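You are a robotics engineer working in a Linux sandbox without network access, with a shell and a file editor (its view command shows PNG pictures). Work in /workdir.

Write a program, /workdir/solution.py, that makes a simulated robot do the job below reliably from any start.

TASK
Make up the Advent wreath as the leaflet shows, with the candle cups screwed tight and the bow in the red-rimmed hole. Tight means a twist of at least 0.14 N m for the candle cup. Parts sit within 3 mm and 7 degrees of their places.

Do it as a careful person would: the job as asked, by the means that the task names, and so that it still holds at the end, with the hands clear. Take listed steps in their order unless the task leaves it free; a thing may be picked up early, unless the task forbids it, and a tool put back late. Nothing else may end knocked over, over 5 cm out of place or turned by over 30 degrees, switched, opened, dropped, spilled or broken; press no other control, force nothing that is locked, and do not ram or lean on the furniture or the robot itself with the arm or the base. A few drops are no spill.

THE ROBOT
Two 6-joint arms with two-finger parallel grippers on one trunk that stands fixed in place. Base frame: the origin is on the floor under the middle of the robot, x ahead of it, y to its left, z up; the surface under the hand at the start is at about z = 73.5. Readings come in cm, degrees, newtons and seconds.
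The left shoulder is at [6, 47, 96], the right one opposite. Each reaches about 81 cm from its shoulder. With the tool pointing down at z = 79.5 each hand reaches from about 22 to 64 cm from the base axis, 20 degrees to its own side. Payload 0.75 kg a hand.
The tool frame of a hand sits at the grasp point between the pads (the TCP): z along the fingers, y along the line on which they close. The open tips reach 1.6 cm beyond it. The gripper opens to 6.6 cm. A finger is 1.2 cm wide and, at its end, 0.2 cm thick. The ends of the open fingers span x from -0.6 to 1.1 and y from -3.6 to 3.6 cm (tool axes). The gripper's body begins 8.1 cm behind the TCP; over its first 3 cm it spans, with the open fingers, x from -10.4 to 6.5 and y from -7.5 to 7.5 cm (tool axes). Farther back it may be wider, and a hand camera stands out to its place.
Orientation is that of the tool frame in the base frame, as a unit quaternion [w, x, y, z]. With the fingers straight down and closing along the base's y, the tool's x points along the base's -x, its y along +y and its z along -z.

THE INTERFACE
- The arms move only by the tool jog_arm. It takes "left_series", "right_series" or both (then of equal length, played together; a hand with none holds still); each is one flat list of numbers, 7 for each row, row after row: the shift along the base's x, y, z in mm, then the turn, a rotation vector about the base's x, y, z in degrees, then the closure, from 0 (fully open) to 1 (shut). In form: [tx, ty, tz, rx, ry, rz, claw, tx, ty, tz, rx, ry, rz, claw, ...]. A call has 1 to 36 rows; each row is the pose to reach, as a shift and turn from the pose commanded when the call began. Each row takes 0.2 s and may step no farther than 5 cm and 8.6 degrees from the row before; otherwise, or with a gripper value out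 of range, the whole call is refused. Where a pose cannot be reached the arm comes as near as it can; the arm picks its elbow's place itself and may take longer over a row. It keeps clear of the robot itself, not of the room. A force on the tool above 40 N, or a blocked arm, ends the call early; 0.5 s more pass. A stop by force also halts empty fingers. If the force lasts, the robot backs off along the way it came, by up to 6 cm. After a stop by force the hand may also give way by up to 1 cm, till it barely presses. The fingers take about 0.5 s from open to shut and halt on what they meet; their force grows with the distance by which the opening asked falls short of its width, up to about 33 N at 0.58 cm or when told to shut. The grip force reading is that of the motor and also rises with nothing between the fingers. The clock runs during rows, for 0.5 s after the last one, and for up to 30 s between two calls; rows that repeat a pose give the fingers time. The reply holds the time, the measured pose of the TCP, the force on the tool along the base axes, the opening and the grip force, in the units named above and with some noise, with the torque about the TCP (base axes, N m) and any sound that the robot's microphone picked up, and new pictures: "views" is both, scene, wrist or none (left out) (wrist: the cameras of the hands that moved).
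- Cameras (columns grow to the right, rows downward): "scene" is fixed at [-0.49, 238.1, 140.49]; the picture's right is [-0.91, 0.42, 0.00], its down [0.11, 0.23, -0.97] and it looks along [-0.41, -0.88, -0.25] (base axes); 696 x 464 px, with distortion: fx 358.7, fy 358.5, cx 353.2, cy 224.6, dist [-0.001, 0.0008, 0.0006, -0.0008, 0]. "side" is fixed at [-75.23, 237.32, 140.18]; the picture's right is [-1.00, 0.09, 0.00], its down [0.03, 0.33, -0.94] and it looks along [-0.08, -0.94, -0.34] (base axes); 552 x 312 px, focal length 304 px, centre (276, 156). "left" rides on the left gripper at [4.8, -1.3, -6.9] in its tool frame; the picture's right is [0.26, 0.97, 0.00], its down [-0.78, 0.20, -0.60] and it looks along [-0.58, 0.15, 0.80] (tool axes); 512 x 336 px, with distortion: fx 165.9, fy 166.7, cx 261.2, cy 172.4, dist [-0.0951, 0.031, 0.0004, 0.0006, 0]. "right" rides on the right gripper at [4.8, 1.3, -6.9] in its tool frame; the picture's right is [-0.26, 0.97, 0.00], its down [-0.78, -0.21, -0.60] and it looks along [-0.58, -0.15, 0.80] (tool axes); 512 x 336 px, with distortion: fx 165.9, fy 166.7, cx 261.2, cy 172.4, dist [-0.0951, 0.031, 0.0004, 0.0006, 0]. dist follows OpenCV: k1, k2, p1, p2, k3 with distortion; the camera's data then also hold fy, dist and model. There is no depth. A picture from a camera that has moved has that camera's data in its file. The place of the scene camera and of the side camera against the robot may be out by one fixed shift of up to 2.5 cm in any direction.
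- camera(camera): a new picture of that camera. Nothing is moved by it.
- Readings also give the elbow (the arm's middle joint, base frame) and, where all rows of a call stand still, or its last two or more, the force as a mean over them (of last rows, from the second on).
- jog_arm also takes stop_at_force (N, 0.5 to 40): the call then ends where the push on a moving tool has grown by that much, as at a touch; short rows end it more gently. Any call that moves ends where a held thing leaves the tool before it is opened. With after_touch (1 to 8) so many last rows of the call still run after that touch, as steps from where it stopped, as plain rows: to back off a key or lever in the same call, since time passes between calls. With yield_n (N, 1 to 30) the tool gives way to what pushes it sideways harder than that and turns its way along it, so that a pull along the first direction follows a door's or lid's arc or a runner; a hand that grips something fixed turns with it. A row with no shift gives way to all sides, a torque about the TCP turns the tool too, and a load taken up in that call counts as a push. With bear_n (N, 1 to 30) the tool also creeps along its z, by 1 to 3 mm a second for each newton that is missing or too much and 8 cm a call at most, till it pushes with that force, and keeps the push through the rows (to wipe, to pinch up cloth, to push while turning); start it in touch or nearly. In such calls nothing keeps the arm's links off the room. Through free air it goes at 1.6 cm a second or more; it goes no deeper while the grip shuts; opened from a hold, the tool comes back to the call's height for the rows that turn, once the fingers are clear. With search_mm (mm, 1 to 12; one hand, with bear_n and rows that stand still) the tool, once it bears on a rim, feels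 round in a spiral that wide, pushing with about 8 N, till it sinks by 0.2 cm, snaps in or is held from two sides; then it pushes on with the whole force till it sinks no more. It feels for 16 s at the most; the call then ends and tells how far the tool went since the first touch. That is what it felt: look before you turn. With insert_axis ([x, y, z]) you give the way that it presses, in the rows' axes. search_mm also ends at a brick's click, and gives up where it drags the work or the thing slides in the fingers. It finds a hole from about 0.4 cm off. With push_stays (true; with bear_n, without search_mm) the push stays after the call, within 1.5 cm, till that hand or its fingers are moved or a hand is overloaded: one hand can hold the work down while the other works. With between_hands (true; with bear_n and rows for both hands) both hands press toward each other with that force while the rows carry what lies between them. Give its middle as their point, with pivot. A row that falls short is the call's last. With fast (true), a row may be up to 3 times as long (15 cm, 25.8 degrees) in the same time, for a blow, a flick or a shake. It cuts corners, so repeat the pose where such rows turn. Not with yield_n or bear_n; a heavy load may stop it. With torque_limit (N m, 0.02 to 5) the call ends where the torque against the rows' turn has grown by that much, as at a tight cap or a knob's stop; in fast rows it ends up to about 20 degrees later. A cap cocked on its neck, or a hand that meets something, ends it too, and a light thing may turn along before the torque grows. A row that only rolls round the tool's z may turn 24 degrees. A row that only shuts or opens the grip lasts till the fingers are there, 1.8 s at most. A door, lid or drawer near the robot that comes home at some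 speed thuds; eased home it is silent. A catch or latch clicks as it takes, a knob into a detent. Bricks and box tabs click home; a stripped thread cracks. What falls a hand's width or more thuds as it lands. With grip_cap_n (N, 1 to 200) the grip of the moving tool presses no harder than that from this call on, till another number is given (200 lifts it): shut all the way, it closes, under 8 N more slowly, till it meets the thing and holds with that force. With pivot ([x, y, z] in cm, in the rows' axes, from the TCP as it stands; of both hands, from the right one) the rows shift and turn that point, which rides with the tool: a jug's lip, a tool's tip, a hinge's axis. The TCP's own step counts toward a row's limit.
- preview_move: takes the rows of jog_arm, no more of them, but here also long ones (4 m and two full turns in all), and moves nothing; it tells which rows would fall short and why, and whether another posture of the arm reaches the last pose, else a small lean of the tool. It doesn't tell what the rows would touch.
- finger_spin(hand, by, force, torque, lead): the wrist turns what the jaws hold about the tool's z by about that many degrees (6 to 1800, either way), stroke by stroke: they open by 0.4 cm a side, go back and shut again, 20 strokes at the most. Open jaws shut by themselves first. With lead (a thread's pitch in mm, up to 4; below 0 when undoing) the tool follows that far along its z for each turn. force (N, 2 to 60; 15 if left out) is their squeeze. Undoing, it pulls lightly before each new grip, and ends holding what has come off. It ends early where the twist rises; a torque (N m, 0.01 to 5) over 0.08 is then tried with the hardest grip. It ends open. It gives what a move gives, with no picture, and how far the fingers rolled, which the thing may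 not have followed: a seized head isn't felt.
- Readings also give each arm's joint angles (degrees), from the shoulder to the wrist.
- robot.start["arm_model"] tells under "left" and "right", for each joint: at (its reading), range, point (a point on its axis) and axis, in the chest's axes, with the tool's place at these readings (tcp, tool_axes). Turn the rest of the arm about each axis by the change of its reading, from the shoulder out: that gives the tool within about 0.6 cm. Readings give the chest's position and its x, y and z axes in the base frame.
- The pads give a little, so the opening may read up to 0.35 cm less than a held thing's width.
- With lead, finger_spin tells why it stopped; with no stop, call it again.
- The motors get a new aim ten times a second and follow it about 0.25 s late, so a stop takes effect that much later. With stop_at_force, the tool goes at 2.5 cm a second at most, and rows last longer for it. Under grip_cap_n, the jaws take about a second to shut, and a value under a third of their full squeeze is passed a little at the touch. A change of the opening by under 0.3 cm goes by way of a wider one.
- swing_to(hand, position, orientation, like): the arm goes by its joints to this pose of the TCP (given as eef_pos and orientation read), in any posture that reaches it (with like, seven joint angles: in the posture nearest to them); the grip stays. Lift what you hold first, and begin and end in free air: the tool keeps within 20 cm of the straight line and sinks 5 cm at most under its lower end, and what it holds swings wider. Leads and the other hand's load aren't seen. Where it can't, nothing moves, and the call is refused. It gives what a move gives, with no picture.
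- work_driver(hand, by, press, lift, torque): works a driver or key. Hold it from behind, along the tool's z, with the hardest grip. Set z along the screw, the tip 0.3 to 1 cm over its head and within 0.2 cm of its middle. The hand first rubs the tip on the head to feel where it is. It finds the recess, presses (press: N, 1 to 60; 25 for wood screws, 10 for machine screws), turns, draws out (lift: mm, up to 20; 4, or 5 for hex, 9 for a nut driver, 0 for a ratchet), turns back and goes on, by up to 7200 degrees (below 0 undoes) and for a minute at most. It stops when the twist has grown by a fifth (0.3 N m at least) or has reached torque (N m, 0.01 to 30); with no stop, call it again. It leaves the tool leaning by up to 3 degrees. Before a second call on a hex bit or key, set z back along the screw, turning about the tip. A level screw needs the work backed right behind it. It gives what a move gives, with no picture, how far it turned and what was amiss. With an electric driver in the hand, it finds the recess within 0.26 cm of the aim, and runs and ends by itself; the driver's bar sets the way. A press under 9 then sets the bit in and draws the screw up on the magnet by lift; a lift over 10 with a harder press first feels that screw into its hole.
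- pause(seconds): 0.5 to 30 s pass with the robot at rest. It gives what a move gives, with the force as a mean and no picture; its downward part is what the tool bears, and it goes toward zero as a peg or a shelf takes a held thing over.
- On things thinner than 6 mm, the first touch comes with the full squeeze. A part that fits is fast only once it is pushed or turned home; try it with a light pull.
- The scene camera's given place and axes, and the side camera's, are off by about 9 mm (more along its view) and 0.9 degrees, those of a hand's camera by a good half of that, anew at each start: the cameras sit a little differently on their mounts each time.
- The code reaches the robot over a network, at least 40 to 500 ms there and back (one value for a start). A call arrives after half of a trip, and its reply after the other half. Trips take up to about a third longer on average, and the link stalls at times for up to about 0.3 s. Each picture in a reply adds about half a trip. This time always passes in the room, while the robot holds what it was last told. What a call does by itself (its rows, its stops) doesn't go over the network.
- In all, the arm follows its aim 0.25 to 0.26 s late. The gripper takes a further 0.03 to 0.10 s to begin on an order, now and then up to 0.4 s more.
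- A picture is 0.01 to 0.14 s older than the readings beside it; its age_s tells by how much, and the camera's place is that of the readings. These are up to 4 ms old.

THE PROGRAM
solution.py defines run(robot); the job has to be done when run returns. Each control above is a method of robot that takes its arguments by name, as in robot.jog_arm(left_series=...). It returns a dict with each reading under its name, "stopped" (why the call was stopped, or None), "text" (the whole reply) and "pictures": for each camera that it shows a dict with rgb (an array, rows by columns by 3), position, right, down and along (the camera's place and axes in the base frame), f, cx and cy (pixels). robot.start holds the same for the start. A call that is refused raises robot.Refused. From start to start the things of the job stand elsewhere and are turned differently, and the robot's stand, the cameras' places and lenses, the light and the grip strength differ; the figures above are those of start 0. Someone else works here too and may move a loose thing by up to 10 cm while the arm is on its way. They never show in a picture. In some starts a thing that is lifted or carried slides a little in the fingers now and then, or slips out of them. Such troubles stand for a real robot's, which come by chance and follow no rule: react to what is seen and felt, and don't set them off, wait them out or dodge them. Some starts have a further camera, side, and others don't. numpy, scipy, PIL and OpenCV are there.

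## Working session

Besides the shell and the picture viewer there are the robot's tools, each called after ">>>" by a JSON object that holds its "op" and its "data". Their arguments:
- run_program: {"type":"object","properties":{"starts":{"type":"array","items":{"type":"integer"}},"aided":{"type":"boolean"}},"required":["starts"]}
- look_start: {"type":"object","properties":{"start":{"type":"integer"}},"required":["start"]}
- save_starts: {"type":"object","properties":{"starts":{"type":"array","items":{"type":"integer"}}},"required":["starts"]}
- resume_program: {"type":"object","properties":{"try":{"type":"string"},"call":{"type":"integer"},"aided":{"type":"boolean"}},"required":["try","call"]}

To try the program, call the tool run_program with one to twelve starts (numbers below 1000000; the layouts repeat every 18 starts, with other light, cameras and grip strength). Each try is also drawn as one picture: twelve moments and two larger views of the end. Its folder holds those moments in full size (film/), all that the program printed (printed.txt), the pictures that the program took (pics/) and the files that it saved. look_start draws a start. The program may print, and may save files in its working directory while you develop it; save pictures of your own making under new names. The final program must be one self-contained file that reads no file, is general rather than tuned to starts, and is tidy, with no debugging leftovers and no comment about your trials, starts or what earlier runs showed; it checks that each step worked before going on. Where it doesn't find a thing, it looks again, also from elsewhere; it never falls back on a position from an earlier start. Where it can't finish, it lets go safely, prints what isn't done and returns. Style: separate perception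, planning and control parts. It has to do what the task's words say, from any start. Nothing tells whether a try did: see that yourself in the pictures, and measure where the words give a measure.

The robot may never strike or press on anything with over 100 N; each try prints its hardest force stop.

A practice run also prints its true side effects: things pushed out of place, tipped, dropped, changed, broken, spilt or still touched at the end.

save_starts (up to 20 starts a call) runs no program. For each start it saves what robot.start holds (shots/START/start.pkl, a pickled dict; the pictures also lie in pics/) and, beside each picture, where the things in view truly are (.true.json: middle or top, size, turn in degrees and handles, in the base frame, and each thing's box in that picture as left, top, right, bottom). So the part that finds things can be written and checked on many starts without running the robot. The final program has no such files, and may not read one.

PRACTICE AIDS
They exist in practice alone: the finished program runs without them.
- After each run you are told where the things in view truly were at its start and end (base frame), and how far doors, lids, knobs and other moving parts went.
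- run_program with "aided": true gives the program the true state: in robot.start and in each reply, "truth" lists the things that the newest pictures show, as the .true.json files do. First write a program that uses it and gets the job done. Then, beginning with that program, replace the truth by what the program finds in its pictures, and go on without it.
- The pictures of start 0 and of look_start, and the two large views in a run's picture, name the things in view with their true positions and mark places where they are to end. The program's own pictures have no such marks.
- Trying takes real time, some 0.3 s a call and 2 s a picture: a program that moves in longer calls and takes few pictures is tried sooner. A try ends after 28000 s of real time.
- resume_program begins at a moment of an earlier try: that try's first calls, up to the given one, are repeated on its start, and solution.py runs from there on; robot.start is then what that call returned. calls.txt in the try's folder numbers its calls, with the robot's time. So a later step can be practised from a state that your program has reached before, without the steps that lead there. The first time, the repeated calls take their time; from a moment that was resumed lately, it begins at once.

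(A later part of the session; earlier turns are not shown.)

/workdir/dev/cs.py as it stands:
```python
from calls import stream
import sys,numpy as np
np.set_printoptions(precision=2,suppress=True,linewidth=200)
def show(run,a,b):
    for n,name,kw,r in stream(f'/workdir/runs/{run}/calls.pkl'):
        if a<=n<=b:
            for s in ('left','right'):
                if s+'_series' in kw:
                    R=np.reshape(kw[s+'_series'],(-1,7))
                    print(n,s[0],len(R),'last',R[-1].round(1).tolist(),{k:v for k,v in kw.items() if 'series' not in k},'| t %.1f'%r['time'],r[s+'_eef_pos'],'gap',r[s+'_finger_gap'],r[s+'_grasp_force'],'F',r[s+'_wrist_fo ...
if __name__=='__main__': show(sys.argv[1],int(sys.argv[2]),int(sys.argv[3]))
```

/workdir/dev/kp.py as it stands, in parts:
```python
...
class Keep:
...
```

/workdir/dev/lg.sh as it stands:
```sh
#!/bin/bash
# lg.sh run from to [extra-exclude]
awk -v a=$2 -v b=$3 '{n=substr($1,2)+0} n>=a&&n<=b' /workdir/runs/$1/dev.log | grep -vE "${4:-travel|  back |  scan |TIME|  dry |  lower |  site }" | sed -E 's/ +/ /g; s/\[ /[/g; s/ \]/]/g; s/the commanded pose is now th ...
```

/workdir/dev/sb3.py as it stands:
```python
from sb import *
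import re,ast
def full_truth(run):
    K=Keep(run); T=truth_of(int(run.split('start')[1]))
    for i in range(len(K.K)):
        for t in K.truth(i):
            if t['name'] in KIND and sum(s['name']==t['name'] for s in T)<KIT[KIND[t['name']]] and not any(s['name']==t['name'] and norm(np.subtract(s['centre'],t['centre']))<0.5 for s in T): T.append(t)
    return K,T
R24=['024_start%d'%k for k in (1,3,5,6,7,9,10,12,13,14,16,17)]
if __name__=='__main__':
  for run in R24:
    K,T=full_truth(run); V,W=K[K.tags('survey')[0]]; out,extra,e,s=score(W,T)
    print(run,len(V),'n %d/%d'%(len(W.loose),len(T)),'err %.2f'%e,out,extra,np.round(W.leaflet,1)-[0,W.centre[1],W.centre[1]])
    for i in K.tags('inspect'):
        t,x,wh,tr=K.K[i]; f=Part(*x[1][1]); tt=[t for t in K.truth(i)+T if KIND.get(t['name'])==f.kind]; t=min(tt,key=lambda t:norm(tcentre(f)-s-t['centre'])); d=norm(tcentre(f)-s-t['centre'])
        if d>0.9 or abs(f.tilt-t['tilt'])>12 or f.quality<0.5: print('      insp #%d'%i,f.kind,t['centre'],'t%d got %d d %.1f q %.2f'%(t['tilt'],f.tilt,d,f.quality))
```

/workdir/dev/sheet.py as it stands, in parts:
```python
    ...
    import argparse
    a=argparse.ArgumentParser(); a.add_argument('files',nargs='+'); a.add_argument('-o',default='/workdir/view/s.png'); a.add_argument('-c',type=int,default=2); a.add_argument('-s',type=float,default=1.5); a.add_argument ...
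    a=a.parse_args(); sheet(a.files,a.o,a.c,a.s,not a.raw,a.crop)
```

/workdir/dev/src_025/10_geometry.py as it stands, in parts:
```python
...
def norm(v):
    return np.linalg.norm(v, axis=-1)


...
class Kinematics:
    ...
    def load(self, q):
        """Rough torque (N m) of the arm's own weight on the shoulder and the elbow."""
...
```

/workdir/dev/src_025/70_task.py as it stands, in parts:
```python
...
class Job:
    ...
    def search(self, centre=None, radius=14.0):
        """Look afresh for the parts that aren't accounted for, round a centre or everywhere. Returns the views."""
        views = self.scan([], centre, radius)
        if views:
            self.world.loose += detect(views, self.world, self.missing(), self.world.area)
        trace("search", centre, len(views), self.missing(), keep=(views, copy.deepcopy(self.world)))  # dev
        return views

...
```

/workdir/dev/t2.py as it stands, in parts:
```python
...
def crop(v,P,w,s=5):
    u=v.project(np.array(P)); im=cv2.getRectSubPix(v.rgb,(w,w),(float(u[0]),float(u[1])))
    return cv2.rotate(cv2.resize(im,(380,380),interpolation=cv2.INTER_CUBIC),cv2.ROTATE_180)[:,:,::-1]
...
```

```bash
cd /workdir; cat > dev/rg.py <<'E'
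import re,sys,glob,numpy as np
for f in sorted(glob.glob(f'/workdir/runs/{sys.argv[1]}_*/dev.log')):
    last=None; out=[]; step=''; prev=''
    for l in open(f):
        if 'STEP' in l: step=' '.join(l.split()[2:4])
        if '  site ' in l:
            g=re.findall(r'\[([^\]]*)\]',l); c=np.array(g[4].split(),float); yaw=float(l.split(']')[-1].split()[0]); p=np.r_[c[:2],yaw*0.21]
            if last is not None and np.linalg.norm(p-last)>0.55: out.append('%s>%s[%s](%.1f,%.1f,%.0f)'%(prev,step,g[0],*(p-last)[:2],(p-last)[2]/0.21))
            last=p; prev=step
    print(f.split('/')[-2][4:],*out)
E
python3 dev/rg.py 025; dev/lg.sh 025_start28 255 375 "travel|  scan |TIME|  dry |  lower |  site "
```

```text
start18 12 cup>1 cup[360](-0.3,0.5,-3)
start19
start20 8 cup>5 cup[297](-0.6,0.1,-2)
start21
start22 8 cup>5 cup[336](1.6,1.6,11)
start23
start24
start25 12 cup>1 cup[395](0.0,-1.2,5) 1 cup>1 cup[510](1.9,-3.4,-9) 1 cup>1 cup[539](0.6,-1.2,-3) 1 cup>1 cup[542](1.0,0.7,-2) 1 cup>1 cup[569](1.5,0.0,2) 1 cup>1 cup[574](1.0,-2.3,-6) 1 cup>0 bow[630](1.5,10.5,13)
start26
start27 1 cup>0 bow[499](0.6,-0.7,-1) 7 gold>6 gold[721](0.2,0.7,0) 3 red>8 purple[841](-0.3,0.4,-2) 8 purple>5 purple[869](-0.1,-0.5,1)
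start28 5 cup>12 cup[266](0.3,-0.3,-1) 12 cup>12 cup[297](0.8,-0.7,3) 12 cup>12 cup[301](1.0,-0.3,3) 12 cup>12 cup[330](0.3,1.4,-2) 12 cup>12 cup[333](-0.1,0.5,1) 12 cup>12 cup[349](3.7,3.6,2)
start30
[256] at [-0.01 0.03 0.01] [0.4 -1.5 2.8] 
[257] gap 2.62 19.50 
[266] held foot [-0.31 0.83 0.51] tilt 15.50 q 0.63 offset [-0.01 0.03 -0.08] #20
[270] held foot [-0.06 -0.15 -0.05] tilt 4.30 q 0.67 offset [-0.01 -0. -0.07] #22
[273] held foot [-0.09 0.1 0.02] tilt 1.50 q 0.63 offset [-0. 0.03 -0.07] #24
[277] landed [3.16 -1.26 4.61] [-2.1 5.8 11.] 
[278] felt [0.62 -4.31 4.62] the left tool went since the first touch: [0.03, -0.1, 0.01] 
[280] held foot [0.21 -0.16 -0.22] tilt 5.30 q 0.68 offset [0.03 -0.01 -0.07] #26
[283] held foot [0.06 -0.06 -0.1] tilt 0.50 q 0.70 offset [0.02 0.03 -0.07] #28
[287] landed [0.32 0.02 1.63] [-2.4 6. 8.6] 
[288] !! the left tool went since the first touch: [-0.04, 0.02, -0.28] / stopped in row 2 (left hand): it sank and bears again, or is held from two sides;  
[288] felt [-0.23 0.22 -1.21] the left tool went since the first touch: [-0.04, 0.02, -0.28] / stopped in row 2 (left hand): it sank and bears again, or is held from two sides;  
[290] held foot [0. 0.18 -0.03] tilt 3.10 q 0.66 offset [-0.02 0.02 -0.07] #30
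[294] landed [1.39 1.33 2.14] [0.1 0.5 5.9] 
[295] !! the left tool went since the first touch: [-0.27, 0.37, -0.48] / stopped in row 2 (left hand): it sank and bears again, or is held from two sides;  
[295] felt [-0.58 2.98 -2.62] the left tool went since the first touch: [-0.27, 0.37, -0.48] / stopped in row 2 (left hand): it sank and bears again, or is held from two sides;  
[301] held foot [-0.23 0.14 -0.15] tilt 5.70 q 0.52 offset [-0.02 -0.23 0.2] #33
[302] !! stops so far: 1, the hardest at 40 N / stopped in row 2 (left hand): the force on the tool passed its limit at 40 N ;  
[302] TROUBLE stopped in row 2 (left hand): the force on the tool passed its limit at 40 N ;  
[307] in hand [0.08 -0.1 -0.06] 4.01 0.73 #34
[316] STEP 12 cup 
[320] inspect cup [45.12 -0.49 76.81] [0.71 -0.13 -0.11] 0 0.70 #35
[320] move right 1.00 0.15 [-0.03 0. 0.85] [-0.17 0. -0.98] None 
[321] pregrasp [-0.1 0.11 -0.01] 0.72 #36
[323] at [-0.04 -0.07 -0.12] [-7.6 -10.1 2.8] 
[324] gap 2.53 19.10 
[343] wreath [47.57 4.98 77.62] 7.21 #39
[349] held foot [-0.3 -0.01 0.18] tilt 6.30 q 0.71 offset [0.01 0.08 0.07] #41
[352] held foot [-0.17 0.09 -0.] tilt 4.70 q 0.80 offset [-0.01 0.06 0.06] #43
[355] held foot [-0.07 0.05 -0.03] tilt 1.90 q 0.80 offset [-0.02 0.04 0.06] #45
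[358] landed [1.48 -0.5 1.87] [-0.9 -1.4 8.9] 
[359] felt [-0.45 2.87 1.48] the right tool went since the first touch: [-0.18, 0.07, -0.05] / stops so far: 1, the hardest at 40 N 
[361] held foot [0.22 -0.02 -0.12] tilt 4.20 q 0.68 offset [-0.01 0.03 0.07] #47
[362] TROUBLE the right arm fell short 
[367] in hand [0.16 -0.15 -0.26] 4.96 0.79 #48
```

```bash
cd /workdir/dev; cat > v8.py <<'E'
from sb3 import *
ims=[]; KK={}
for a in sys.argv[1:]:
    run,ii=a.split(':'); K=KK.get(run) or Keep(run); KK={run:K}
    for i in ii.split(','):
        x=K[int(i)]; V,f=x[0],x[1]
        for v in V[:2]:
            c=f.foot+min(f.shape.middle,3.5)*f.axis*0.8; im=crop(v,c,4.5 if f.kind!='cup' else 3.6,250,[f]); cv2.putText(im,'%s #%s t%.0f q%.2f'%(run[9:],i,f.tilt,f.quality),(2,12),0,0.45,(0,255,255),1); ims.append(im)
while len(ims)%6: ims.append(0*ims[0])
cv2.imwrite('/workdir/view/s.png',np.vstack([np.hstack(ims[i:i+6]) for i in range(0,len(ims),6)]))
E
python3 v8.py 025_start28:20,22,24,26,28,30,33,41,45 025_start19:8,10,28
```

```text
(no output)
```

View /workdir/view/s.png

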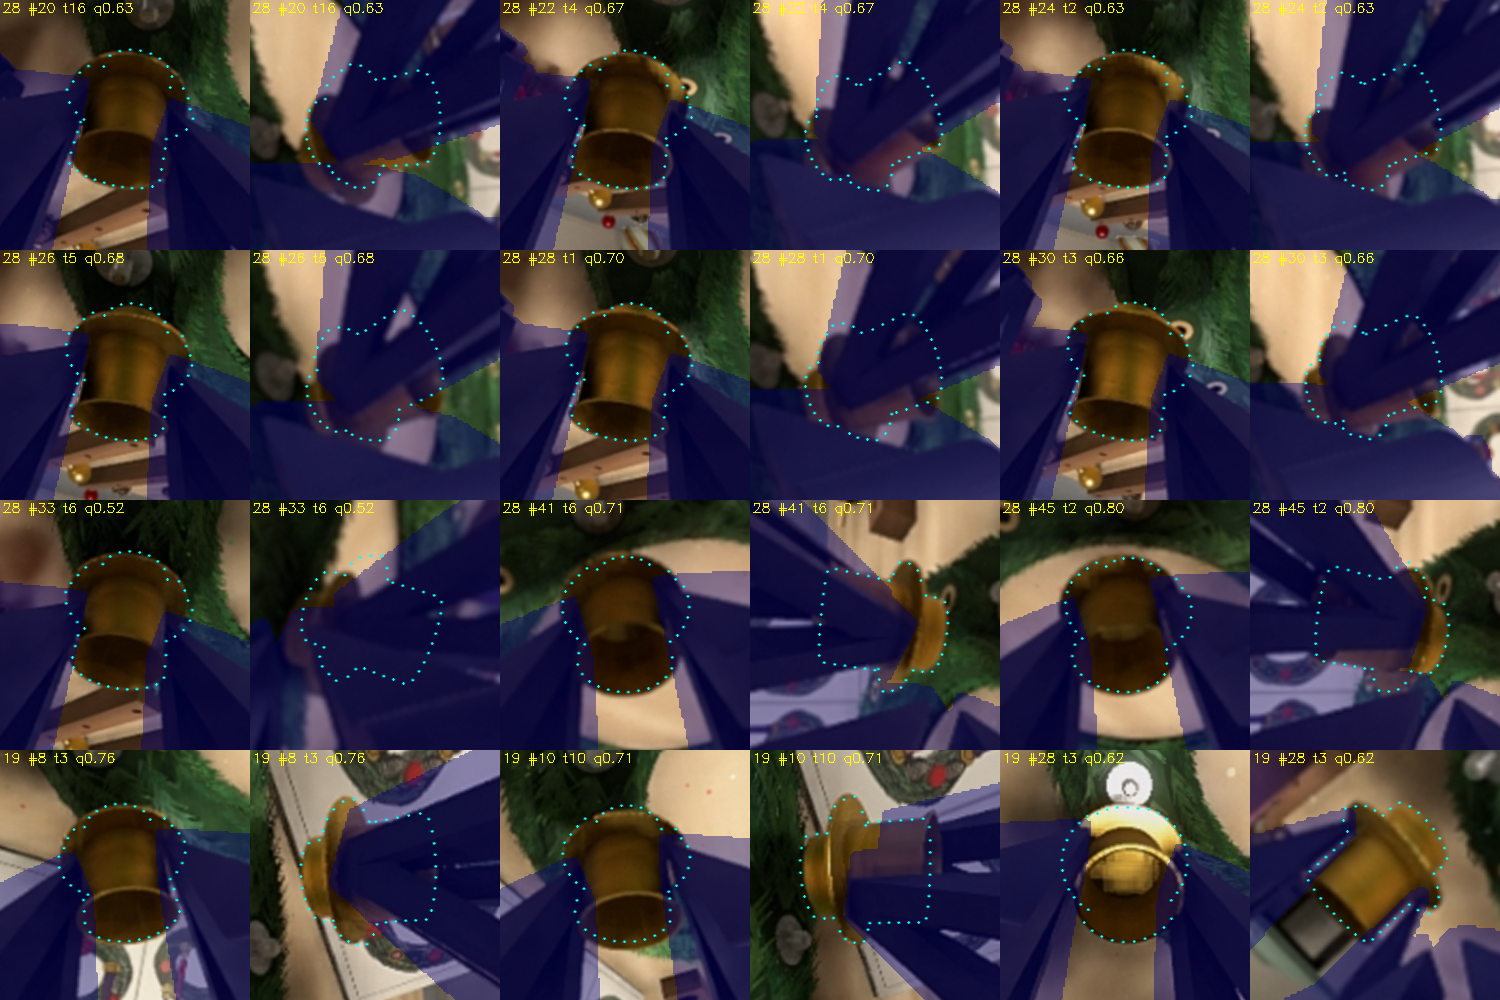

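```bash
cd /workdir; cat > dev/cu.py <<'E'
import re,sys,glob,numpy as np
def nums(l,k=1): return np.array(re.findall(r'\[([^\]]*)\]',l)[k].split(),float)
for f in sorted(glob.glob(f'/workdir/runs/{sys.argv[1]}_*/dev.log')):
    out=[]; kind=''
    for l in open(f):
        if 'STEP' in l:
            kind=l.split()[3]
            if kind=='cup': out.append('\n   |'+l.split()[2]) if not out or last!=l.split()[2] else out.append('|')
            last=l.split()[2]
        if kind!='cup': continue
        if '  move ' in l: out.append(l.split()[2][0].upper()+('' if 'None' in l else '*'))
        if '  held ' in l: out.append('t%.0f'%float(l.split('tilt')[1].split()[0]))
        if '  landed ' in l: out.append('(%.0f'%nums(l)[2])
        if '  felt ' in l: v=nums(l); out.append('>%.0f,%.0f,%.1f)'%tuple(v))
        if 'crept' in l: out.append('c%s'%l.split()[2])
        if '  span ' in l: out.append('ln%.0f'%float(l.split('lean')[1].split()[0]))
        if 'TROUBLE' in l: out.append('!'+''.join(w[0] for w in l.split()[2:8]))
        if 'confirm' in l: out.append('z%.1f'%nums(l)[2])
    print(f.split('/')[-2][4:],*out)
E
python3 dev/cu.py 025 | cut -c1-330
```

```text
start18 
   |8 L* | R t7 t4 t1 (-0 >-2,-0,-6.3) ln6 c0.27 z0.5 
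   |5 L t3 (-0 >-1,0,-5.0) ln20 c0.43 z0.4 
   |12 L* | R t9 t4 t1 (-3 >2,1,-8.5) ln7 c0.29 z0.5 
   |1 L t3 t2 (-3 >0,-1,-4.4) ln21 c0.21 z0.5
start19 
   |8 L* | R t3 t10 !tccbpi | R t4 t2 (-3 >-1,-0,-4.9) ln25 !sir4(h | R ln26 c0.07 c0.36 z0.1 
   |5 L t6 t6 t3 (-4 >-2,1,-7.4) ln11 !sir5(h | L ln0 c0.37 z0.2 
   |12 L t4 t3 (3 >-3,-2,-2.4) t3 (1 >-2,-2,-4.7) ln5 c0.29 z0.5 
   |1 L t6 t1 (-1 >-1,-1,-5.9) ln5 c0.21 z0.3
start20 
   |8 L* | R t5 t3 (-2 >0,1,-5.0) ln5 !tfmtc | !tcinlt | L* | R !sir5(h | R t2 (-3 >-3,-1,-6.5) ln1 !sir8(h | R ln0 c0.02 c0.33 z0.2 
   |5 L !tfmtc | L t14 t4 (-1 >-0,-0,-5.0) ln6 c0.37 z0.3 
   |12 L t2 (-1 >0,1,-4.9) ln26 c0.35 z0.2 | R ln0 c0.30 z0.3 
   |1 R* | L t4 t0 (-3 >-0,1,-7.4) ln3 !sir4(h | L ln0 !sir4(h | L ln0 c0.34 z0.6
start21 
   |8 L* | R t5 t6 !oor | R t10 t1 (2 >-3,-2,-3.5) ln4 c0.37 z0.3 
   |5 L t13 t9 t3 (-0 >-1,1,-6.0) ln4 c0.22 z0.3 
   |12 L t10 t1 (7 >12,-3,1.0) t7 t3 (3 >-4,2,-1.1) t9 t2 (2 >-1,4,-3.2) t6 t3 (3 >1,-0,2.7) t2 t2 (4 >1,-0,4.0) !oor | R t3 t2 (-1 >0,2,-6.2) ln15 c0.03 c0.31 z0.3 
   |1 L t6 t1 (-1 >0,2,-8.0) ln13 c0.33 z0.2 | L ln0 c0.24 z0.5
start22 
   |8 L* | R t8 t8 t1 (-1 >0,1,-7.2) ln19 !tfmtc | R ln18 c0.01 !tfmtc | R ln26 c0.04 c0.03 c0.05 c-0.06 c-0.09 !tfmtc | L ln26 c0.04 c0.04 c0.23 z0.2 
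   |5 L t8 t4 t1 (-4 >-0,-1,-7.7) ln5 c0.21 z0.4 
   |12 L t9 t10 !tccbpi | L t4 t5 t4 (1 >-0,-2,0.5) t7 t1 (2 >-1,-3,0.4) t2 (-0 >-1,1,-5.8) ln21 c-0.01 c0.21 z0.3 
   |1 L t4 t1 (-2 >-0,1,-4.4) ln4 c0.21 z0.3
start23 
   |8 L* | R t4 t4 t2 (-1 >-1,-1,-6.5) ln3 c0.30 z0.3 
   |5 !tcinlt | L t1 (1 >-2,1,-4.8) ln10 c0.28 z0.3 
   |12 L t6 t2 (-1 >-0,2,-3.5) ln12 c0.26 z0.3 
   |1 L t2 (-0 >-1,-0,-7.0) ln11 c-0.03 c0.27 z0.3
start24 
   |8 L* | R t9 !oor | R t12 t1 (0 >0,-0,-6.0) ln4 c0.29 z0.3 
   |5 L t8 t10 t8 t7 t7 t3 (2 >0,-1,1.8) t2 (1 >0,1,1.3) t3 (2 >0,-2,2.0) t4 t2 (2 >0,-1,2.4) t1 (2 >0,1,2.6) t10 t7 t12 t2 (2 >-6,0,-1.8) t7 !tcwgi | L t11 t5 t1 (3 >-2,-0,-3.2) t2 (1 >-2,-0,-4.4) ln3 c0.03 c0.48 z0.5 
   |12 L t18 !tccbpi | R t12 t3 (0 >-0,-0,-5.9) ln6 c0.42 z0.5 
   |1 L t8 t5 t4 (1 >-1,1,-4.7) ln4 c0.36 z0.6
start25 
   |8 L* | R t4 t8 t4 (3 >3,5,2.2) t7 !tccbpi | R t3 t1 (-1 >1,-1,-6.7) ln12 c0.25 z0.4 
   |5 L t8 t0 (1 >-2,1,-5.1) ln2 c0.23 z0.5 
   |12 L t5 t2 (1 >0,1,-4.0) ln15 !tfmtc | !tchm | R ln0 c0.20 z0.4 
   |1 L t4 t3 (-2 >-0,-0,-7.7) ln5 c-0.03 c-0.01 c0.12 c0.27 z-0.2 | R !sir7(h | L !sir5(h | L !Tsir5( !Ttcso !tcso | L ln0 c0.20 z0.6
start26 
   |8 L* | R t3 t2 (1 >-2,0,-3.4) ln4 c0.26 z0.5 
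   |5 L !sir7(h | L t15 t7 t1 (0 >-0,-1,-5.6) ln2 c0.27 z0.3 
   |12 L t6 t2 (2 >-1,-1,0.3) t7 t0 (-0 >-0,1,-5.3) ln15 c-0.01 c0.27 z0.4 
   |1 L t3 (-1 >-0,-1,-2.4) t5 t3 (1 >-2,-0,-3.2) t2 (1 >-1,1,-4.5) ln7 c0.38 z0.3
start27 
   |8 L* | !tcinlt | L* | R t4 t4 (-0 >-1,-3,-6.0) ln5 c0.22 z0.5 
   |5 L t10 t0 (1 >-1,2,-4.2) ln5 c0.27 z0.4 
   |12 L* | R t6 t2 (-0 >-2,1,-6.1) ln7 c0.21 z0.4 
   |1 L t5 t1 (-2 >1,0,-6.7) ln15 c0.10 c0.53 z0.3
start28 
   |8 L* | R t2 (1 >-2,-0,-4.7) ln9 c0.06 c0.32 z0.3 
   |5 L t4 t2 (-2 >-0,-0,-6.8) ln4 c0.28 z0.4 
   |12 L t16 t4 t2 (5 >1,-4,4.6) t5 t0 (2 >-0,0,-1.2) t3 (2 >-1,3,-2.6) t6 !sir2(h | R t6 t5 t2 (2 >-0,3,1.5) t4 !trafs | R t3 (-1 >-0,-2,-6.4) ln1 c0.27 z0.6 
   |1 L t2 (-2 >1,0,-9.6) ln1 c-0.03 c0.29 z0.6
start30 
   |8 L* | R t8 t4 t2 (1 >-2,-1,-3.9) ln23 c0.32 z0.2 
   |5 L t10 t1 (1 >-4,2,-2.8) t3 (1 >-4,1,-2.6) t4 t2 (1 >-4,3,0.8) t3 (1 >-2,-2,-2.9) t4 t1 (1 >-1,-1,-2.5) t2 (1 >0,-2,1.2) t3 (-2 >-1,1,-2.6) t2 (2 >2,1,2.2) t3 (1 >-2,-1,-2.5) t3 (1 >-2,-1,-2.2) t1 (1 >-1,-0,-2.2) t1 (2 >-1,-1,-1.7) t2 (2 >-4,-2,-1.8) !tcwgi | L t7 t3 (-1 >-1,0,-2.3) t3 (-3 >1,-1,-6.2) ln7 c0.29 z0.4 
   |12 L t4 t3 (1 >-2,-0,-5.9) ln5 !tfmtc | L ln0 c0.44 z0.3 
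   |1 L t1 (-3 >0,2,-8.1) ln0 c0.33 z0.6
```

```bash
cd /workdir; cat > dev/pi.py <<'E'
import re,sys,glob,numpy as np
def nums(l,k=1): return np.array(re.findall(r'\[([^\]]*)\]',l)[k].split(),float)
for f in sorted(glob.glob(f'/workdir/runs/{sys.argv[1]}_*/dev.log')):
    out=[]; kind=''; last=None
    for l in open(f):
        if 'STEP' in l:
            kind=l.split()[3]
            if kind!='cup': out.append('|'+kind[:2]+l.split()[2]+':' if last!=l.split()[2:4] else '/')
            last=l.split()[2:4]
        if kind=='cup': continue
        if '  move ' in l: out.append(l.split()[2][0].upper()+('' if 'None' in l else '*'))
        if '  held ' in l: out.append('.')
        if '  landed ' in l: out.append('v')
        if 'TROUBLE' in l: out.append('!'+''.join(w[0] for w in l.split()[2:8]))
        if 'confirm' in l: v=nums(l); q=float(l.split(']')[2].split()[0]); out.append('' if abs(v[2])<0.3 and q>0.4 and np.hypot(*v[:2])<0.3 else '(xy%.1f z%.1f q%.1f)'%(np.hypot(*v[:2]),v[2],q))
    print(f.split('/')[-2][9:],''.join(out))
E
python3 dev/pi.py 025; grep -h '"candle cup"' -A12 shots/0/pics/000_left.true.json | tr -d '\n ' | cut -c1-400; python3 -c "
import json
for t in json.load(open('/workdir/shots/0/pics/000_scene.true.json'))['things']: print(t['name'],t.get('size'))" | sort -u
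```

```text
18 |bo0:R.v|co9:R.v|co11:R.v|co4:R.v|co2:R*/L.v|go7:R.v|go6:R..v|re10:R..v|re3:R*/L.v|pu8:L*/R..v|pu5:L!tfmtp/L..v..v....v|pi12:L..v|pu1:L.v(xy0.1 z0.5 q0.8)/L.v(xy0.0 z0.6 q0.9)/
19 |bo0:L..v|co9:R..v|co11:R..v|co4:R*/L.v.v|co2:R*/L*/L*/L*/L*/L*/L.v|go7:R..v|go6:R*/L.v..v.v|re10:R.v|re3:R*/L..v|pu8:L.!tpsait/R...v|pu5:L.v|pi12:L...v|pu1:L.v
20 |bo0:R..v(xy0.4 z-0.0 q0.7)|co9:R..v|co11:R.v|co4:R*/L.v.v..v|co2:!tpioor/R*!tfmtc/!tpioor/!tpioor/!tpioor/!tpioor/!tpioor/R*!tfmtc/R*/L.v(xy0.4 z-0.2 q0.6)|go7:!tginlt/R.v(xy0.3 z-0.4 q0.5)|go6:!ngtbf/!ngtbf/
21 |bo0:R...v|co9:R.v|co11:R.v|co4:R*/L.v.v..v|co2:R*/L..v|go7:R..v..v..v.!tgcbpi/L..v.v..v|go6:R*/L..v|re10:R.v|re3:R.v|pu8:L.v|pu5:L.v(xy0.3 z0.2 q0.9)|pi12:L.v|pu1:L.v
22 |bo0:R.v|co9:R*/R..v..v|co11:R*/R.v(xy0.5 z0.2 q0.6)/|co4:R*/L*/L*/L*/L*/L*/L.v|co2:R*/L.v|go7:R*/L..v.v..v|go6:R*/L.v|re10:R..v|re3:R*/L*/L.v|pu8:L.v|pu5:L.v.v.v|pi12:L..v|pu1:L.v(xy0.1 z0.4 q0.8)/
23 |bo0:R..v|co9:!tchm/R..v|co11:R*/R*/R.v..v|co4:R*/L..v|co2:R*/R*/L.v|go7:R.v|go6:R*/L..v|re10:R.v|re3:R..v|pu8:L.v|pu5:L.v|pi12:L..v..v.v|pu1:L..v
24 |bo0:R.v|co9:R..v|co11:R*/R*/R*/R..v|co4:R*/L.v|co2:R*/L.v|go7:R*/L.v|go6:R*/R..v|re10:R..v|re3:R*/L..v..v|pu8:L.v(xy0.4 z0.1 q0.8)|pu5:L.v|pi12:L.v(xy0.4 z0.2 q0.8)|pu1:L.v..v..v
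25 |bo0:R..v|co9:R..v(xy0.3 z-0.2 q0.6)|co11:R..v|co4:R*/L..v(xy0.3 z-0.0 q0.7)|co2:R*/L.v..v|go7:!tpioor/!tpioor/!tpioor/!tpioor/!tpioor/!tpioor/!tpioor/!tpioor/!tpioor/!tpioor|go6:!tpioor/!tpioor/
26 |bo0:R.v|co9:R.v|co11:R..v|co4:R..v|co2:R*/L.v|go7:R..v|go6:R.v|re10:R.v|re3:R.v|pu8:L.v|pu5:L.v|pi12:L..v..v..v.v|pu1:L.v
27 |bo0:R!tbhm/R.v|co9:R..v|co11:R*/R.v(xy0.4 z0.2 q0.6)|co4:R*/L.v|co2:!tchm/R*/L.v(xy0.5 z0.2 q0.4)|go7:R..v(xy0.6 z-0.1 q0.8)/|go6:R..v|re10:R..v|re3:R.!trcbpi/R..v.v|pu8:L.v(xy0.4 z0.3 q0.8)|pu5:L.!tpsait/L.v(xy0.1 z0.4 q0.8)|pi12:L..v.v..v..v.v..v.v..v|pu1:R...v....v..v.v.v....v.!tpwgi/L.v..v(xy0.1 z0.4 q0.7)
28 |bo0:R..v|co9:R..v(xy0.4 z-0.1 q0.5)|co11:R...v(xy0.1 z0.3 q0.4)|co4:R*/L*/L*/L!nwtmtr/L*/L..v.v|co2:R*/L..v|go7:!tginlt/R*/L..v|go6:R*/L..v|re10:R..v|re3:!trinlt/R*/L..v|pu8:L.v|pu5:L.v|pi12:L..v.v.v..v..v|pu1:L.v(xy0.2 z0.5 q0.9)/
30 |bo0:R..v|co9:R*/R.v|co11:R*/R*/L*/R.v|co4:R*/L*/L.v|co2:R*/!tchm/L.v|go7:R.!tgcbpi/R.v|go6:R*/L.v..v..v..v.v..v.!tgcbpi/L.v|re10:R*/R..v|re3:R*!nwtptr/L.v|pu8:L.v|pu5:L.v|pi12:L.v|pu1:!nwtmtl/L.v
{"time_s":0.0,"things":[{"name":"pinkcandle","centre":[53.6,21.2,81.2],"size":[2.2,2.2,13.0],"yaw":-90.0,"tilt":0,"foot_top_z":[74.7,87.7],"box":[278,183,293,222]},{"name":"purplecandle","centre":[53.6,32.4,81.2],"size":[2.2,2.2,13.0],"yaw":-90.0,"tilt":0,"foot_top_z":[74.7,87.7]},{"name":"purplecandle","centre":[53.6,26.8,81.2],"size":[2.2,2.2,13.0],"yaw":-90.0,"tilt":0,"foot_top_z":[74.7,87.7],"
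bow pick [5.5, 5.4, 5.2]
candle cup [3.8, 3.8, 3.3]
gold bauble pick [3.2, 3.2, 5.8]
pine cone pick [3.1, 3.1, 6.4]
pink candle [2.2, 2.2, 13.0]
purple candle [2.2, 2.2, 13.0]
red bauble pick [3.2, 3.2, 5.8]
```

```bash
cd /workdir; for r in runs/025_*; do echo -n "${r:14} "; awk '/STEP/{s=$3} /  span /{t=0} /turned/{t=$4} /crept/{printf "%s:%d/%s ", s,t,$3} /TROUBLE/{if(t)printf "%s:%d/! ",s,t; t=0} /confirm/{t=0} END{print ""}' $r/dev.log; done; dev/lg.sh 025_start18 360 400 "travel|  scan |TIME|  dry |  lower |  site "
```

```text
18 8:1105/0.27 5:1092/0.43 12:1479/0.29 1:54/0.21 
19 8:107/! 8:562/0.07 8:1087/0.36 5:1090/0.37 12:1096/0.29 1:1156/0.21 
20 8:-31/! 8:194/0.02 8:1174/0.33 5:1095/0.37 12:1196/0.35 12:20/0.30 1:122/! 1:961/0.34 
21 8:1101/0.37 5:1103/0.22 12:1116/0.03 12:1189/0.31 1:1100/0.33 1:24/0.24 
22 8:1014/! 8:379/0.01 8:379/! 8:178/0.04 8:274/0.03 8:313/0.05 8:402/-0.06 8:451/-0.09 8:451/! 8:39/0.04 8:79/0.04 8:128/0.23 5:1109/0.21 12:873/-0.01 12:1144/0.21 1:1086/0.21 
23 8:1100/0.30 5:1099/0.28 12:1218/0.26 1:989/-0.03 1:1087/0.27 
24 8:1107/0.29 5:379/0.03 5:1087/0.48 12:1089/0.42 1:1091/0.36 
25 8:1106/0.25 5:1093/0.23 12:927/! 12:264/0.20 1:373/-0.03 1:446/-0.01 1:1194/0.12 1:1241/0.27 1:21/0.20 
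26 8:1107/0.26 5:1103/0.27 12:212/-0.01 12:1332/0.27 1:1097/0.38 
27 8:1120/0.22 5:1102/0.27 12:1116/0.21 1:1127/0.10 1:1181/0.53 
28 8:1470/0.06 8:1486/0.32 5:1084/0.28 12:1103/0.27 1:987/-0.03 1:1117/0.29 
30 8:1198/0.32 5:1118/0.29 12:1094/! 12:25/0.44 1:1100/0.33 
[360] held foot [-0.07 0.17 -0.1] tilt 3.20 q 0.83 offset [-0.03 0.01 -0.09] #34
[363] held foot [0.02 -0.16 0.12] tilt 2.50 q 0.79 offset [-0.05 0. -0.08] #36
[365] landed [-0.56 -0.85 -2.79] [1.4 -2.3 2.7] 
[366] felt [0.3 -0.67 -4.42] the left tool went since the first touch: [-0.03, 0.08, -0.08] 
[368] span [-65. 57.] lean 21.20 [-0.21 -0.08 -0.03] [66.51 42. 77.33 -23.28 65.37 106.99] 
[370] back [-0.53 0.72 -0.03] [7.9 -11.1 1.4] 
[371] back [-0.37 -0.01 0.01] [4.9 -6.5 -1.] 
[372] back [-0.06 -0.11 -0.09] [7.8 -14.6 -1.2] 
[374] turned 11 11 True twist 0.17 excess 0.06 [-0.22 -0.17 0.01] 2.52 
[375] !! stopped in row 11 (left hand): the torque grew by the amount asked;  
[375] turned 37 49 False twist -0.18 excess -0.31 [-0.34 -0.14 -0.] 2.52 
[376] turned 1 51 True twist 0.42 excess 0.29 [-0.27 -0.23 -0.02] 2.52 
[377] turned 2 53 True twist 0.31 excess 0.17 [-0.28 -0.23 -0.02] 2.52 
[378] turned 1 54 True twist 0.31 excess 0.18 [-0.28 -0.22 -0.02] 2.52 
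[378] crept 0.21 2 0.13 
[381] confirm [-0.21 -0.38 0.54] 0.88 ([32.7, 4.5, 79.3], -41.0, 0) ([40.7, -4.4, 76.3], -93.0, 0) #37
[381] STEP 0 bow 
[384] inspect bow [29.53 -33.59 77.9] [0.11 0.05 -0.11] 0 0.84 #38
[384] move right 1.70 0.15 [0.09 0. 0.37] [-0.62 0. -0.79] None 
[385] pregrasp [0.03 -0.03 0.03] 0.70 #39
[387] at [-0.06 0. 0.02] [1.4 1.7 3.2] 
[388] gap 5.30 33.10 
[395] held foot [-0.13 0.02 0.1] tilt 1.60 q 0.63 offset [0.16 -0.01 0.03] #41
[399] landed [-1.19 1.1 -2.04] [-0.5 1.4 3.1] 
[400] swayed [-0.19 0.3 -7.61] [-0.3 -1.9 3.] 
```

```bash
cd /workdir; cat > dev/tw.py <<'E'
import re,sys,glob,numpy as np
for f in sorted(glob.glob(f'/workdir/runs/{sys.argv[1]}_*/dev.log')):
    seq=[]
    for l in open(f):
        w=l.split()
        if 'STEP' in l: s=w[2]
        if '  span ' in l: seq=[]; lean=float(l.split('lean')[1].split()[0])
        if ' turned ' in l: seq.append('%s%s:%s'%(w[3],'' if w[4]=='True' else 'x',w[8].replace('0.','.')))
        if 'crept' in l: c=w[2]; free=w[4]
        if 'confirm' in l and seq:
            t=re.search(r'\(\[([^\]]*)\]',l); print(f.split('/')[-2][9:],s,'ln%.0f'%lean,'free',free,' '.join(seq[-9:]),'=>',c,t and t.group(1).split()[-1]); seq=[]
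E
python3 dev/tw.py 025
```

```text
18 8 ln6 free 0.07 732:-.05 744:.09 855:-.03 866:.07 977:-.02 989:.07 1099:.18 1102:.27 1105:.29 => 0.27 79.1
18 5 ln20 free 0.09 782:.07 793:-.01 894:.01 905:.02 1005:-.03 1016:.02 1089x:-.26 1090:.43 1092:.43 => 0.43 79.1
18 12 ln7 free 0.11 1113:.06 1221:.01 1233:.04 1342:-.11 1355:.04 1463:.06 1474x:-.41 1477:.29 1479:.36 => 0.29 79.1
18 1 ln21 free 0.13 11:.06 49x:-.31 51:.29 53:.17 54:.18 => 0.21 79.3
19 8 ln26 free 0.10 778:.08 789:-.08 885:.01 897:-.00 993:.02 1005:.09 1081x:-.24 1084:.41 1087:.36 => 0.36 76.0
19 5 ln0 free 0.13 730:-.02 742:-.00 852:.00 864:-.02 974:-.06 986:-.03 1085x:-.40 1087:.37 1090:.45 => 0.37 79.1
19 12 ln5 free 0.11 729:-.04 741:-.00 851:.01 863:-.02 972:-.03 984:.02 1092x:-.31 1094:.29 1096:.40 => 0.29 79.1
19 1 ln5 free 0.18 859:-.00 968:-.01 980:.02 1089:-.00 1101:.03 1153x:-.44 1154:.18 1155:.25 1156:.20 => 0.21 79.1
20 8 ln0 free 0.15 813:-.00 924:.03 935:.03 1045:-.01 1057:.00 1167:.15 1170:.22 1172:.36 1174:.33 => 0.33 79.1
20 5 ln6 free 0.13 729:-.01 741:-.00 851:.05 862:-.03 972:-.01 983:-.03 1091x:-.18 1093:.37 1095:.38 => 0.37 79.1
20 12 ln26 free 0.04 858:-.12 869:-.01 980:.03 992:.05 1103:-.00 1114:.03 1191x:-.31 1194:.37 1196:.35 => 0.35 79.1
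20 12 ln0 free 0.10 10:.38 14:.13 17:.43 20:.30 => 0.30 79.1
20 1 ln0 free 0.14 620:.05 730:.00 742:-.03 851:-.07 863:-.02 955x:-.40 957:.20 959:.34 961:.42 => 0.34 79.1
21 8 ln4 free 0.11 745:-.00 856:-.04 868:.01 978:-.02 990:.02 1093x:-.43 1096:.23 1098:.38 1101:.37 => 0.37 79.1
21 5 ln4 free 0.11 741:.06 850:.00 862:-.00 972:.01 984:.02 1093:.14 1096:.24 1100:.17 1103:.24 => 0.22 76.0
21 12 ln15 free 0.07 1102:.10 1105:.01 1109:.08 1112:-.02 1116:.04 1127:.01 1184x:-.23 1186:.33 1189:.31 => 0.31 79.1
21 1 ln13 free 0.10 730:.00 742:.01 852:.01 864:-.02 973:.03 985:.00 1094:.34 1097:.37 1100:.33 => 0.33 79.1
21 1 ln0 free 0.08 11:.35 14:.09 18:.17 21:.26 24:.30 => 0.24 79.1
22 8 ln26 free 0.06 101x:-.12 104:.17 108:.08 111:.06 114:.09 118:.11 121:.16 124:.30 128:.23 => 0.23 79.1
22 5 ln5 free 0.12 852:.02 864:-.04 974:.01 986:-.04 1095:.15 1099:.19 1102:.20 1106:.20 1109:.22 => 0.21 79.1
22 12 ln21 free -0.03 873:-.02 886:-.03 995:-.01 1008:-.01 1119:.00 1131:.14 1136:.21 1140:.24 1144:.18 => 0.21 79.1
22 1 ln4 free 0.15 853:.04 863:.02 974:.02 985:.01 1081x:-.35 1082:.17 1083:.26 1085:.14 1086:.23 => 0.21 79.1
23 8 ln3 free 0.12 742:.05 853:.01 865:.01 976:-.05 988:.06 1093x:-.42 1096:.20 1098:.30 1100:.42 => 0.30 79.1
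23 5 ln10 free 0.09 742:-.00 852:-.07 864:.03 973:-.04 985:.04 1093x:-.43 1095:.19 1097:.28 1099:.29 => 0.28 79.1
23 12 ln12 free 0.08 993:-.09 1005:-.04 1076:-.02 1088:.08 1159:.02 1171:-.01 1213x:-.32 1216:.26 1218:.33 => 0.26 79.1
23 1 ln11 free 0.07 976:-.05 980:-.04 985:-.01 989:-.03 1001:-.05 1080x:-.31 1082:.28 1084:.25 1087:.27 => 0.27 79.1
24 8 ln4 free 0.15 744:.00 853:-.04 866:-.04 975:-.00 987:.01 1097:.19 1100:.26 1104:.23 1107:.38 => 0.29 79.1
24 5 ln3 free 0.11 744:.08 756:.02 866:.05 877:-.03 987:.04 999:-.01 1084x:-.32 1085:.48 1087:.49 => 0.48 79.1
24 12 ln6 free 0.13 728:-.05 740:-.02 849:-.02 861:.02 971:-.08 982:.04 1088x:-.31 1088:.44 1089:.42 => 0.42 79.1
24 1 ln4 free 0.14 730:.08 742:-.06 852:.05 864:-.04 973:.01 985:-.07 1088x:-.33 1089:.36 1091:.40 => 0.36 79.1
25 8 ln12 free -0.01 742:.02 852:-.02 864:-.05 973:.01 985:.02 1095:.20 1098:.26 1102:.28 1106:.21 => 0.25 79.1
25 5 ln2 free 0.11 742:.00 852:-.02 863:-.03 973:.02 985:.00 1087x:-.30 1089:.20 1091:.26 1093:.24 => 0.23 79.1
25 12 ln0 free 0.11 121:.02 133:-.00 242:.17 246:.08 249:.10 253:.15 257:.19 260:.21 264:.20 => 0.20 79.1
25 1 ln5 free 0.13 1190:.15 1194:.21 1206:-.09 1228x:-.39 1231:.05 1234:.14 1236:.25 1240:.01 1241:.56 => 0.27 79.1
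25 1 ln0 free 0.12 11:.25 14:.25 17:.17 21:.18 => 0.20 79.1
26 8 ln4 free 0.09 743:.06 854:-.03 865:.08 975:-.02 987:.06 1097:.17 1101:.22 1104:.27 1107:.26 => 0.26 79.1
26 5 ln2 free 0.12 741:-.01 851:-.01 863:-.02 972:.05 984:.01 1093:.18 1096:.27 1100:.23 1103:.30 => 0.27 79.1
26 12 ln15 free 0.06 1060:-.01 1142:-.01 1154:.07 1235:.01 1247:-.03 1324x:-.33 1327:.25 1329:.30 1332:.25 => 0.27 79.1
26 1 ln7 free 0.13 728:.01 740:.02 850:.02 861:.04 971:.01 983:-.01 1091x:-.21 1094:.47 1097:.38 => 0.38 79.1
27 8 ln5 free 0.11 854:.05 866:.02 977:.01 988:-.03 1099:.08 1110:.14 1113:.22 1117:.22 1120:.23 => 0.22 79.1
27 5 ln5 free 0.12 732:-.01 744:.02 855:-.03 867:-.01 977:.00 989:-.01 1096x:-.25 1099:.27 1102:.27 => 0.27 79.1
27 12 ln7 free 0.14 851:-.08 863:.01 973:-.02 985:.05 1094:.09 1106:.16 1109:.20 1113:.23 1116:.20 => 0.21 79.1
27 1 ln15 free 0.20 1112:.15 1116:.22 1119:.13 1123:.08 1127:.09 1139:.09 1179x:-.53 1180:.53 1181:.54 => 0.53 79.1
28 8 ln9 free 0.12 1452:.33 1455:.20 1459:-.01 1463:.03 1466:.11 1470:.04 1480:.29 1483:.45 1486:.32 => 0.32 79.1
28 5 ln4 free 0.14 730:.04 743:-.01 853:.01 865:.00 974:-.00 986:-.01 1080x:-.29 1082:.36 1084:.28 => 0.28 79.1
28 12 ln1 free 0.13 741:.00 851:.01 863:.01 972:-.01 984:.00 1093:.20 1097:.26 1100:.25 1103:.29 => 0.27 79.1
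28 1 ln1 free 0.15 979:.02 981:-.03 984:-.01 987:-.05 998:.01 1109:.21 1112:.21 1114:.31 1117:.29 => 0.29 79.1
30 8 ln23 free -0.12 901:-.03 914:-.05 1015:-.02 1027:.02 1128:.02 1140:-.03 1190x:.04 1194:.40 1198:.32 => 0.32 79.1
30 5 ln7 free 0.19 849:-.03 862:-.06 970:.05 984:.03 1092:.04 1104:.19 1109:.28 1114:.25 1118:.35 => 0.29 79.1
30 12 ln0 free 0.12 11:.09 21x:-.31 23:.44 25:.45 => 0.44 79.1
30 1 ln0 free 0.13 733:.02 745:-.01 855:.04 866:.05 977:.03 989:-.03 1096x:-.28 1098:.38 1100:.33 => 0.33 79.1
```

```bash
cd /workdir; dev/lg.sh 025_start22 84 205 "travel|  scan |TIME|  dry |  lower |  site " | cut -c1-130; cd dev; python3 cs.py 025_start22 140 146
```

```text
[85] held foot [0.02 0.05 -0.04] tilt 1.40 q 0.72 offset [0.11 0.05 0.07] #12
[89] landed [0.82 -1.63 -1.29] [3.9 3.3 5.9] 
[90] !! the right tool went since the first touch: [-0.1, -0.1, -0.6] / stopped in row 2 (right hand): it sank and bears again, or
[90] felt [0.01 1.13 -7.15] the right tool went since the first touch: [-0.1, -0.1, -0.6] / stopped in row 2 (right hand): it sank
[92] span [-115. -3.] lean 18.69 [-0.08 -0.13 0.09] [38.94 57.83 45.14 17.4 68.22 -71.55] 
[94] back [0.37 -0.23 0.53] [15.2 11.5 -3.6] 
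[95] back [0.03 -0. 0.11] [15.7 11.4 -2.7] 
[97] turned 12 12 True twist 0.05 excess -0.01 [-0.02 -0.04 0.06] 2.62 
[98] turned 100 112 True twist 0.04 excess -0.02 [0.18 -0.26 -0.04] 2.62 
[100] back [0.08 -0.07 0.06] [14.5 12.1 -3.1] 
[102] turned 12 124 True twist 0.04 excess -0.01 [0.02 -0.08 0.05] 2.64 
[103] turned 100 224 True twist 0.01 excess -0.04 [0.19 -0.25 -0.08] 2.64 
[105] back [0.12 -0.07 0.03] [14.5 11.3 -3.6] 
[107] turned 12 237 True twist 0.01 excess -0.03 [0.06 -0.09 0.01] 2.58 
[108] turned 100 337 True twist 0.12 excess 0.08 [0.19 -0.23 -0.1] 2.59 
[110] back [-0.13 0.05 -0.07] [15.8 12.3 -3.] 
[112] turned 12 349 True twist -0.03 excess -0.08 [0.01 -0.04 -0.] 2.65 
[113] turned 100 450 True twist 0.04 excess 0.00 [0.31 -0.36 -0.1] 2.65 
[115] back [-0.06 0.11 -0.01] [15.1 11.1 -3.6] 
[117] turned 12 462 True twist 0.06 excess 0.02 [0.04 0.01 -0.04] 2.63 
[118] turned 101 564 True twist 0.06 excess 0.02 [0.31 -0.37 -0.13] 2.62 
[120] back [-0.06 -0.04 -0.06] [16.1 12.2 -4.3] 
[122] turned 12 576 True twist 0.03 excess -0.01 [-0.02 -0.08 -0.06] 2.60 
[123] turned 101 677 True twist 0.04 excess -0.01 [0.27 -0.34 -0.17] 2.60 
[125] back [0.07 -0.09 -0.02] [12.3 10.1 -4.3] 
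[127] turned 12 689 True twist 0.03 excess -0.01 [0.04 -0.11 -0.07] 2.57 
[128] turned 101 791 True twist 0.03 excess -0.01 [0.23 -0.31 -0.16] 2.57 
[130] back [-0.03 0.03 0.06] [11.7 8.8 -3.6] 
[132] turned 12 803 True twist -0.03 excess -0.07 [0.08 -0.03 0.09] 2.57 
[133] turned 100 904 True twist 0.09 excess 0.05 [0.21 -0.11 -0.04] 2.58 
[135] back [0.59 -0.47 0.17] [16.2 10.8 -2.9] 
[136] back [0.5 -0.43 0.07] [16.9 10.4 -3.9] 
[137] back [0.42 -0.27 0.03] [17.7 10.2 -2.3] 
[139] turned 14 918 True twist -0.01 excess -0.05 [0.33 -0.53 0.01] 2.35 
[140] !! stopped in row 25 (right hand): the held thing left the tool;  
[140] turned 91 1010 False twist -0.13 excess -0.17 [-2.91 2.36 -1.49] 0.00 
[141] turned 3 1014 True twist 0.10 excess 0.07 [-2.15 2.45 0.8] 0.00 
[143] back [-0.78 0.79 1.12] [14.2 10.8 -1.7] 
[144] back [-0.67 0.84 1.09] [7.9 5.6 5.] 
[145] back [-0.62 0.86 1.09] [1.9 2.7 10.8] 
[146] TROUBLE the fingers missed the cup 
[148] STEP 8 cup 
[150] inspect cup [50.57 -3.33 80.3] [0.66 0.7 0.22] 0 0.90 #13
[150] move right 1.80 0.15 [-0.05 0. 0.86] [-0.31 0. -0.95] None 
[152] pregrasp [0. 0.05 0.02] 0.77 #14
[154] at [0.06 0.08 0.11] [-7.9 -9.7 2.1] 
[155] gap 2.54 21.20 
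[155] span [-45. 42.] lean 17.86 [-0. 0.01 0.1] [44.47 53. 54.63 -0.31 54.51 0.05] 
[157] back [0.05 -0. 0.08] [16.6 12.7 -2.8] 
[159] turned 11 11 True twist 0.07 excess -0.01 [0.02 -0.02 0.03] 2.62 
[160] turned 75 86 True twist 0.08 excess 0.01 [-0.04 0.05 -0.04] 2.62 
[162] back [-0.02 -0.04 0.01] [16. 12.4 -3.8] 
[164] turned 11 98 True twist 0.12 excess 0.04 [-0.02 -0.09 -0.01] 2.60 
[165] turned 75 173 True twist 0.11 excess 0.03 [-0.1 0.02 -0.09] 2.59 
[167] back [-0.07 0.05 0.19] [11.8 8.8 -2.6] 
[168] back [0.09 0.02 -0.01] [15.2 12.5 -3.4] 
[170] turned 11 185 True twist 0.07 excess -0.01 [0.01 -0.01 -0.06] 2.54 
[171] turned 74 260 True twist 0.08 excess 0.00 [-0. 0.04 -0.12] 2.54 
[173] back [-0.07 0.01 -0.05] [12.6 9. -3.4] 
[175] turned 11 271 True twist 0.09 excess 0.01 [-0.04 -0.07 -0.08] 2.53 
[176] turned 75 347 True twist 0.11 excess 0.03 [-0.02 -0.03 -0.17] 2.55 
[178] back [0.05 -0.07 0.04] [15.8 13.2 -4.3] 
[180] turned 11 358 True twist 0.37 excess 0.28 [-0.04 -0.25 0.04] 2.59 
[181] turned 3 361 True twist 0.27 excess 0.18 [-0.06 -0.36 -0.01] 2.58 
[182] turned 3 365 True twist 0.16 excess 0.07 [-0.05 -0.34 -0.01] 2.52 
[183] turned 3 368 True twist 0.23 excess 0.15 [-0.06 -0.35 -0.03] 2.50 
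[184] turned 3 371 True twist 0.26 excess 0.18 [-0.13 -0.38 -0.05] 2.47 
[185] turned 3 375 True twist 0.33 excess 0.25 [-0.13 -0.4 -0.05] 2.47 
[186] turned 3 379 True twist 0.05 excess -0.03 [-0.19 -0.43 -0.06] 2.43 
[187] !! stopped in row 2 (right hand): the held thing left the tool;  
[187] turned 0 379 False twist -0.10 excess -0.19 [-0.2 -0.38 -0.15] 0.00 
[187] crept 0.01 9 0.08 
[189] back [0.3 -0.45 -0.47] [14.3 11.9 -2.3] 
[190] back [0.07 -0.34 -0.38] [16. 12.8 -3.5] 
[191] back [0.06 -0.32 -0.12] [11.2 8.8 -4.6] 
[192] TROUBLE the fingers missed the cup 
[194] STEP 8 cup 
[196] inspect cup [51.66 -2.26 80.09] [0.98 1.15 0.01] 0 0.84 #15
[196] move right 5.60 0.15 [-0.07 0. 0.87] [-0.44 0. -0.9] None 
[197] pregrasp [-0.01 -0.02 -0.02] 0.78 #16
[199] at [-0.02 0. 0.06] [-8.8 -9.8 1.8] 
[200] gap 2.60 20.90 
[200] span [-45. 37.] lean 25.63 [0.02 0. 0.05] [44.22 51.16 60.93 0.7 42.3 -0.95] 
[202] back [0.01 0.01 0.08] [12.2 8.9 -3.6] 
[204] turned 11 11 True twist 0.13 excess 0.08 [0.04 0.03 0.08] 2.59 
[205] turned 70 81 True twist 0.28 excess 0.19 [0.14 0.05 0.04] 2.57 
140 r 25 last [-15.0, 16.1, -13.8, 3.5, 2.7, -97.9, 1.0] {'torque_limit': 0.12} | t 425.3 [46.37, -0.77, 79.24] gap 0.0 15.1 F [10.6, 17.2, -3.9] T [0.02, 0.06, -0.14] stopped in row 25 (right hand): the held thing left the tool
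141 r 2 last [2.6, 1.9, 7.7, 1.0, -0.3, -3.7, 1.0] {} | t 426.4 [47.15, -0.67, 81.53] gap 0.0 15.1 F [-10.5, -14.5, 1.2] T [0.04, 0.03, 0.12] 
142 r 1 last [0.0, 0.0, 0.0, 0.0, 0.0, 0.0, 0.5] {} | t 427.4 [47.27, -0.59, 81.38] gap 3.61 0.1 F [5.7, 6.6, 1.3] T [-0.06, 0.11, 0.06] 
143 r 24 last [17.4, -17.8, 13.8, -4.2, -2.9, 111.0, 0.5] {} | t 433.1 [48.93, -2.84, 81.71] gap 3.56 0.0 F [14.2, 10.8, -1.7] T [-0.04, 0.08, 0.14] 
144 r 6 last [6.7, -6.2, -9.0, -0.0, -0.0, 0.0, 0.5] {} | t 434.9 [49.05, -2.8, 81.67] gap 3.39 0.1 F [7.9, 5.6, 5.0] T [-0.14, 0.17, 0.18] 
145 r 6 last [5.8, -6.6, -8.8, -0.0, -0.0, 0.0, 0.5] {} | t 436.7 [49.1, -2.78, 81.66] gap 3.31 0.0 F [1.9, 2.7, 10.8] T [-0.19, 0.16, 0.14] 
146 r 1 last [0.0, 0.0, 0.0, 0.0, 0.0, 0.0, 1.0] {'grip_cap_n': 40} | t 437.8 [49.28, -2.85, 81.47] gap 0.38 21.1 F [2.1, 3.3, 7.4] T [-0.24, 0.18, 0.12] 
```

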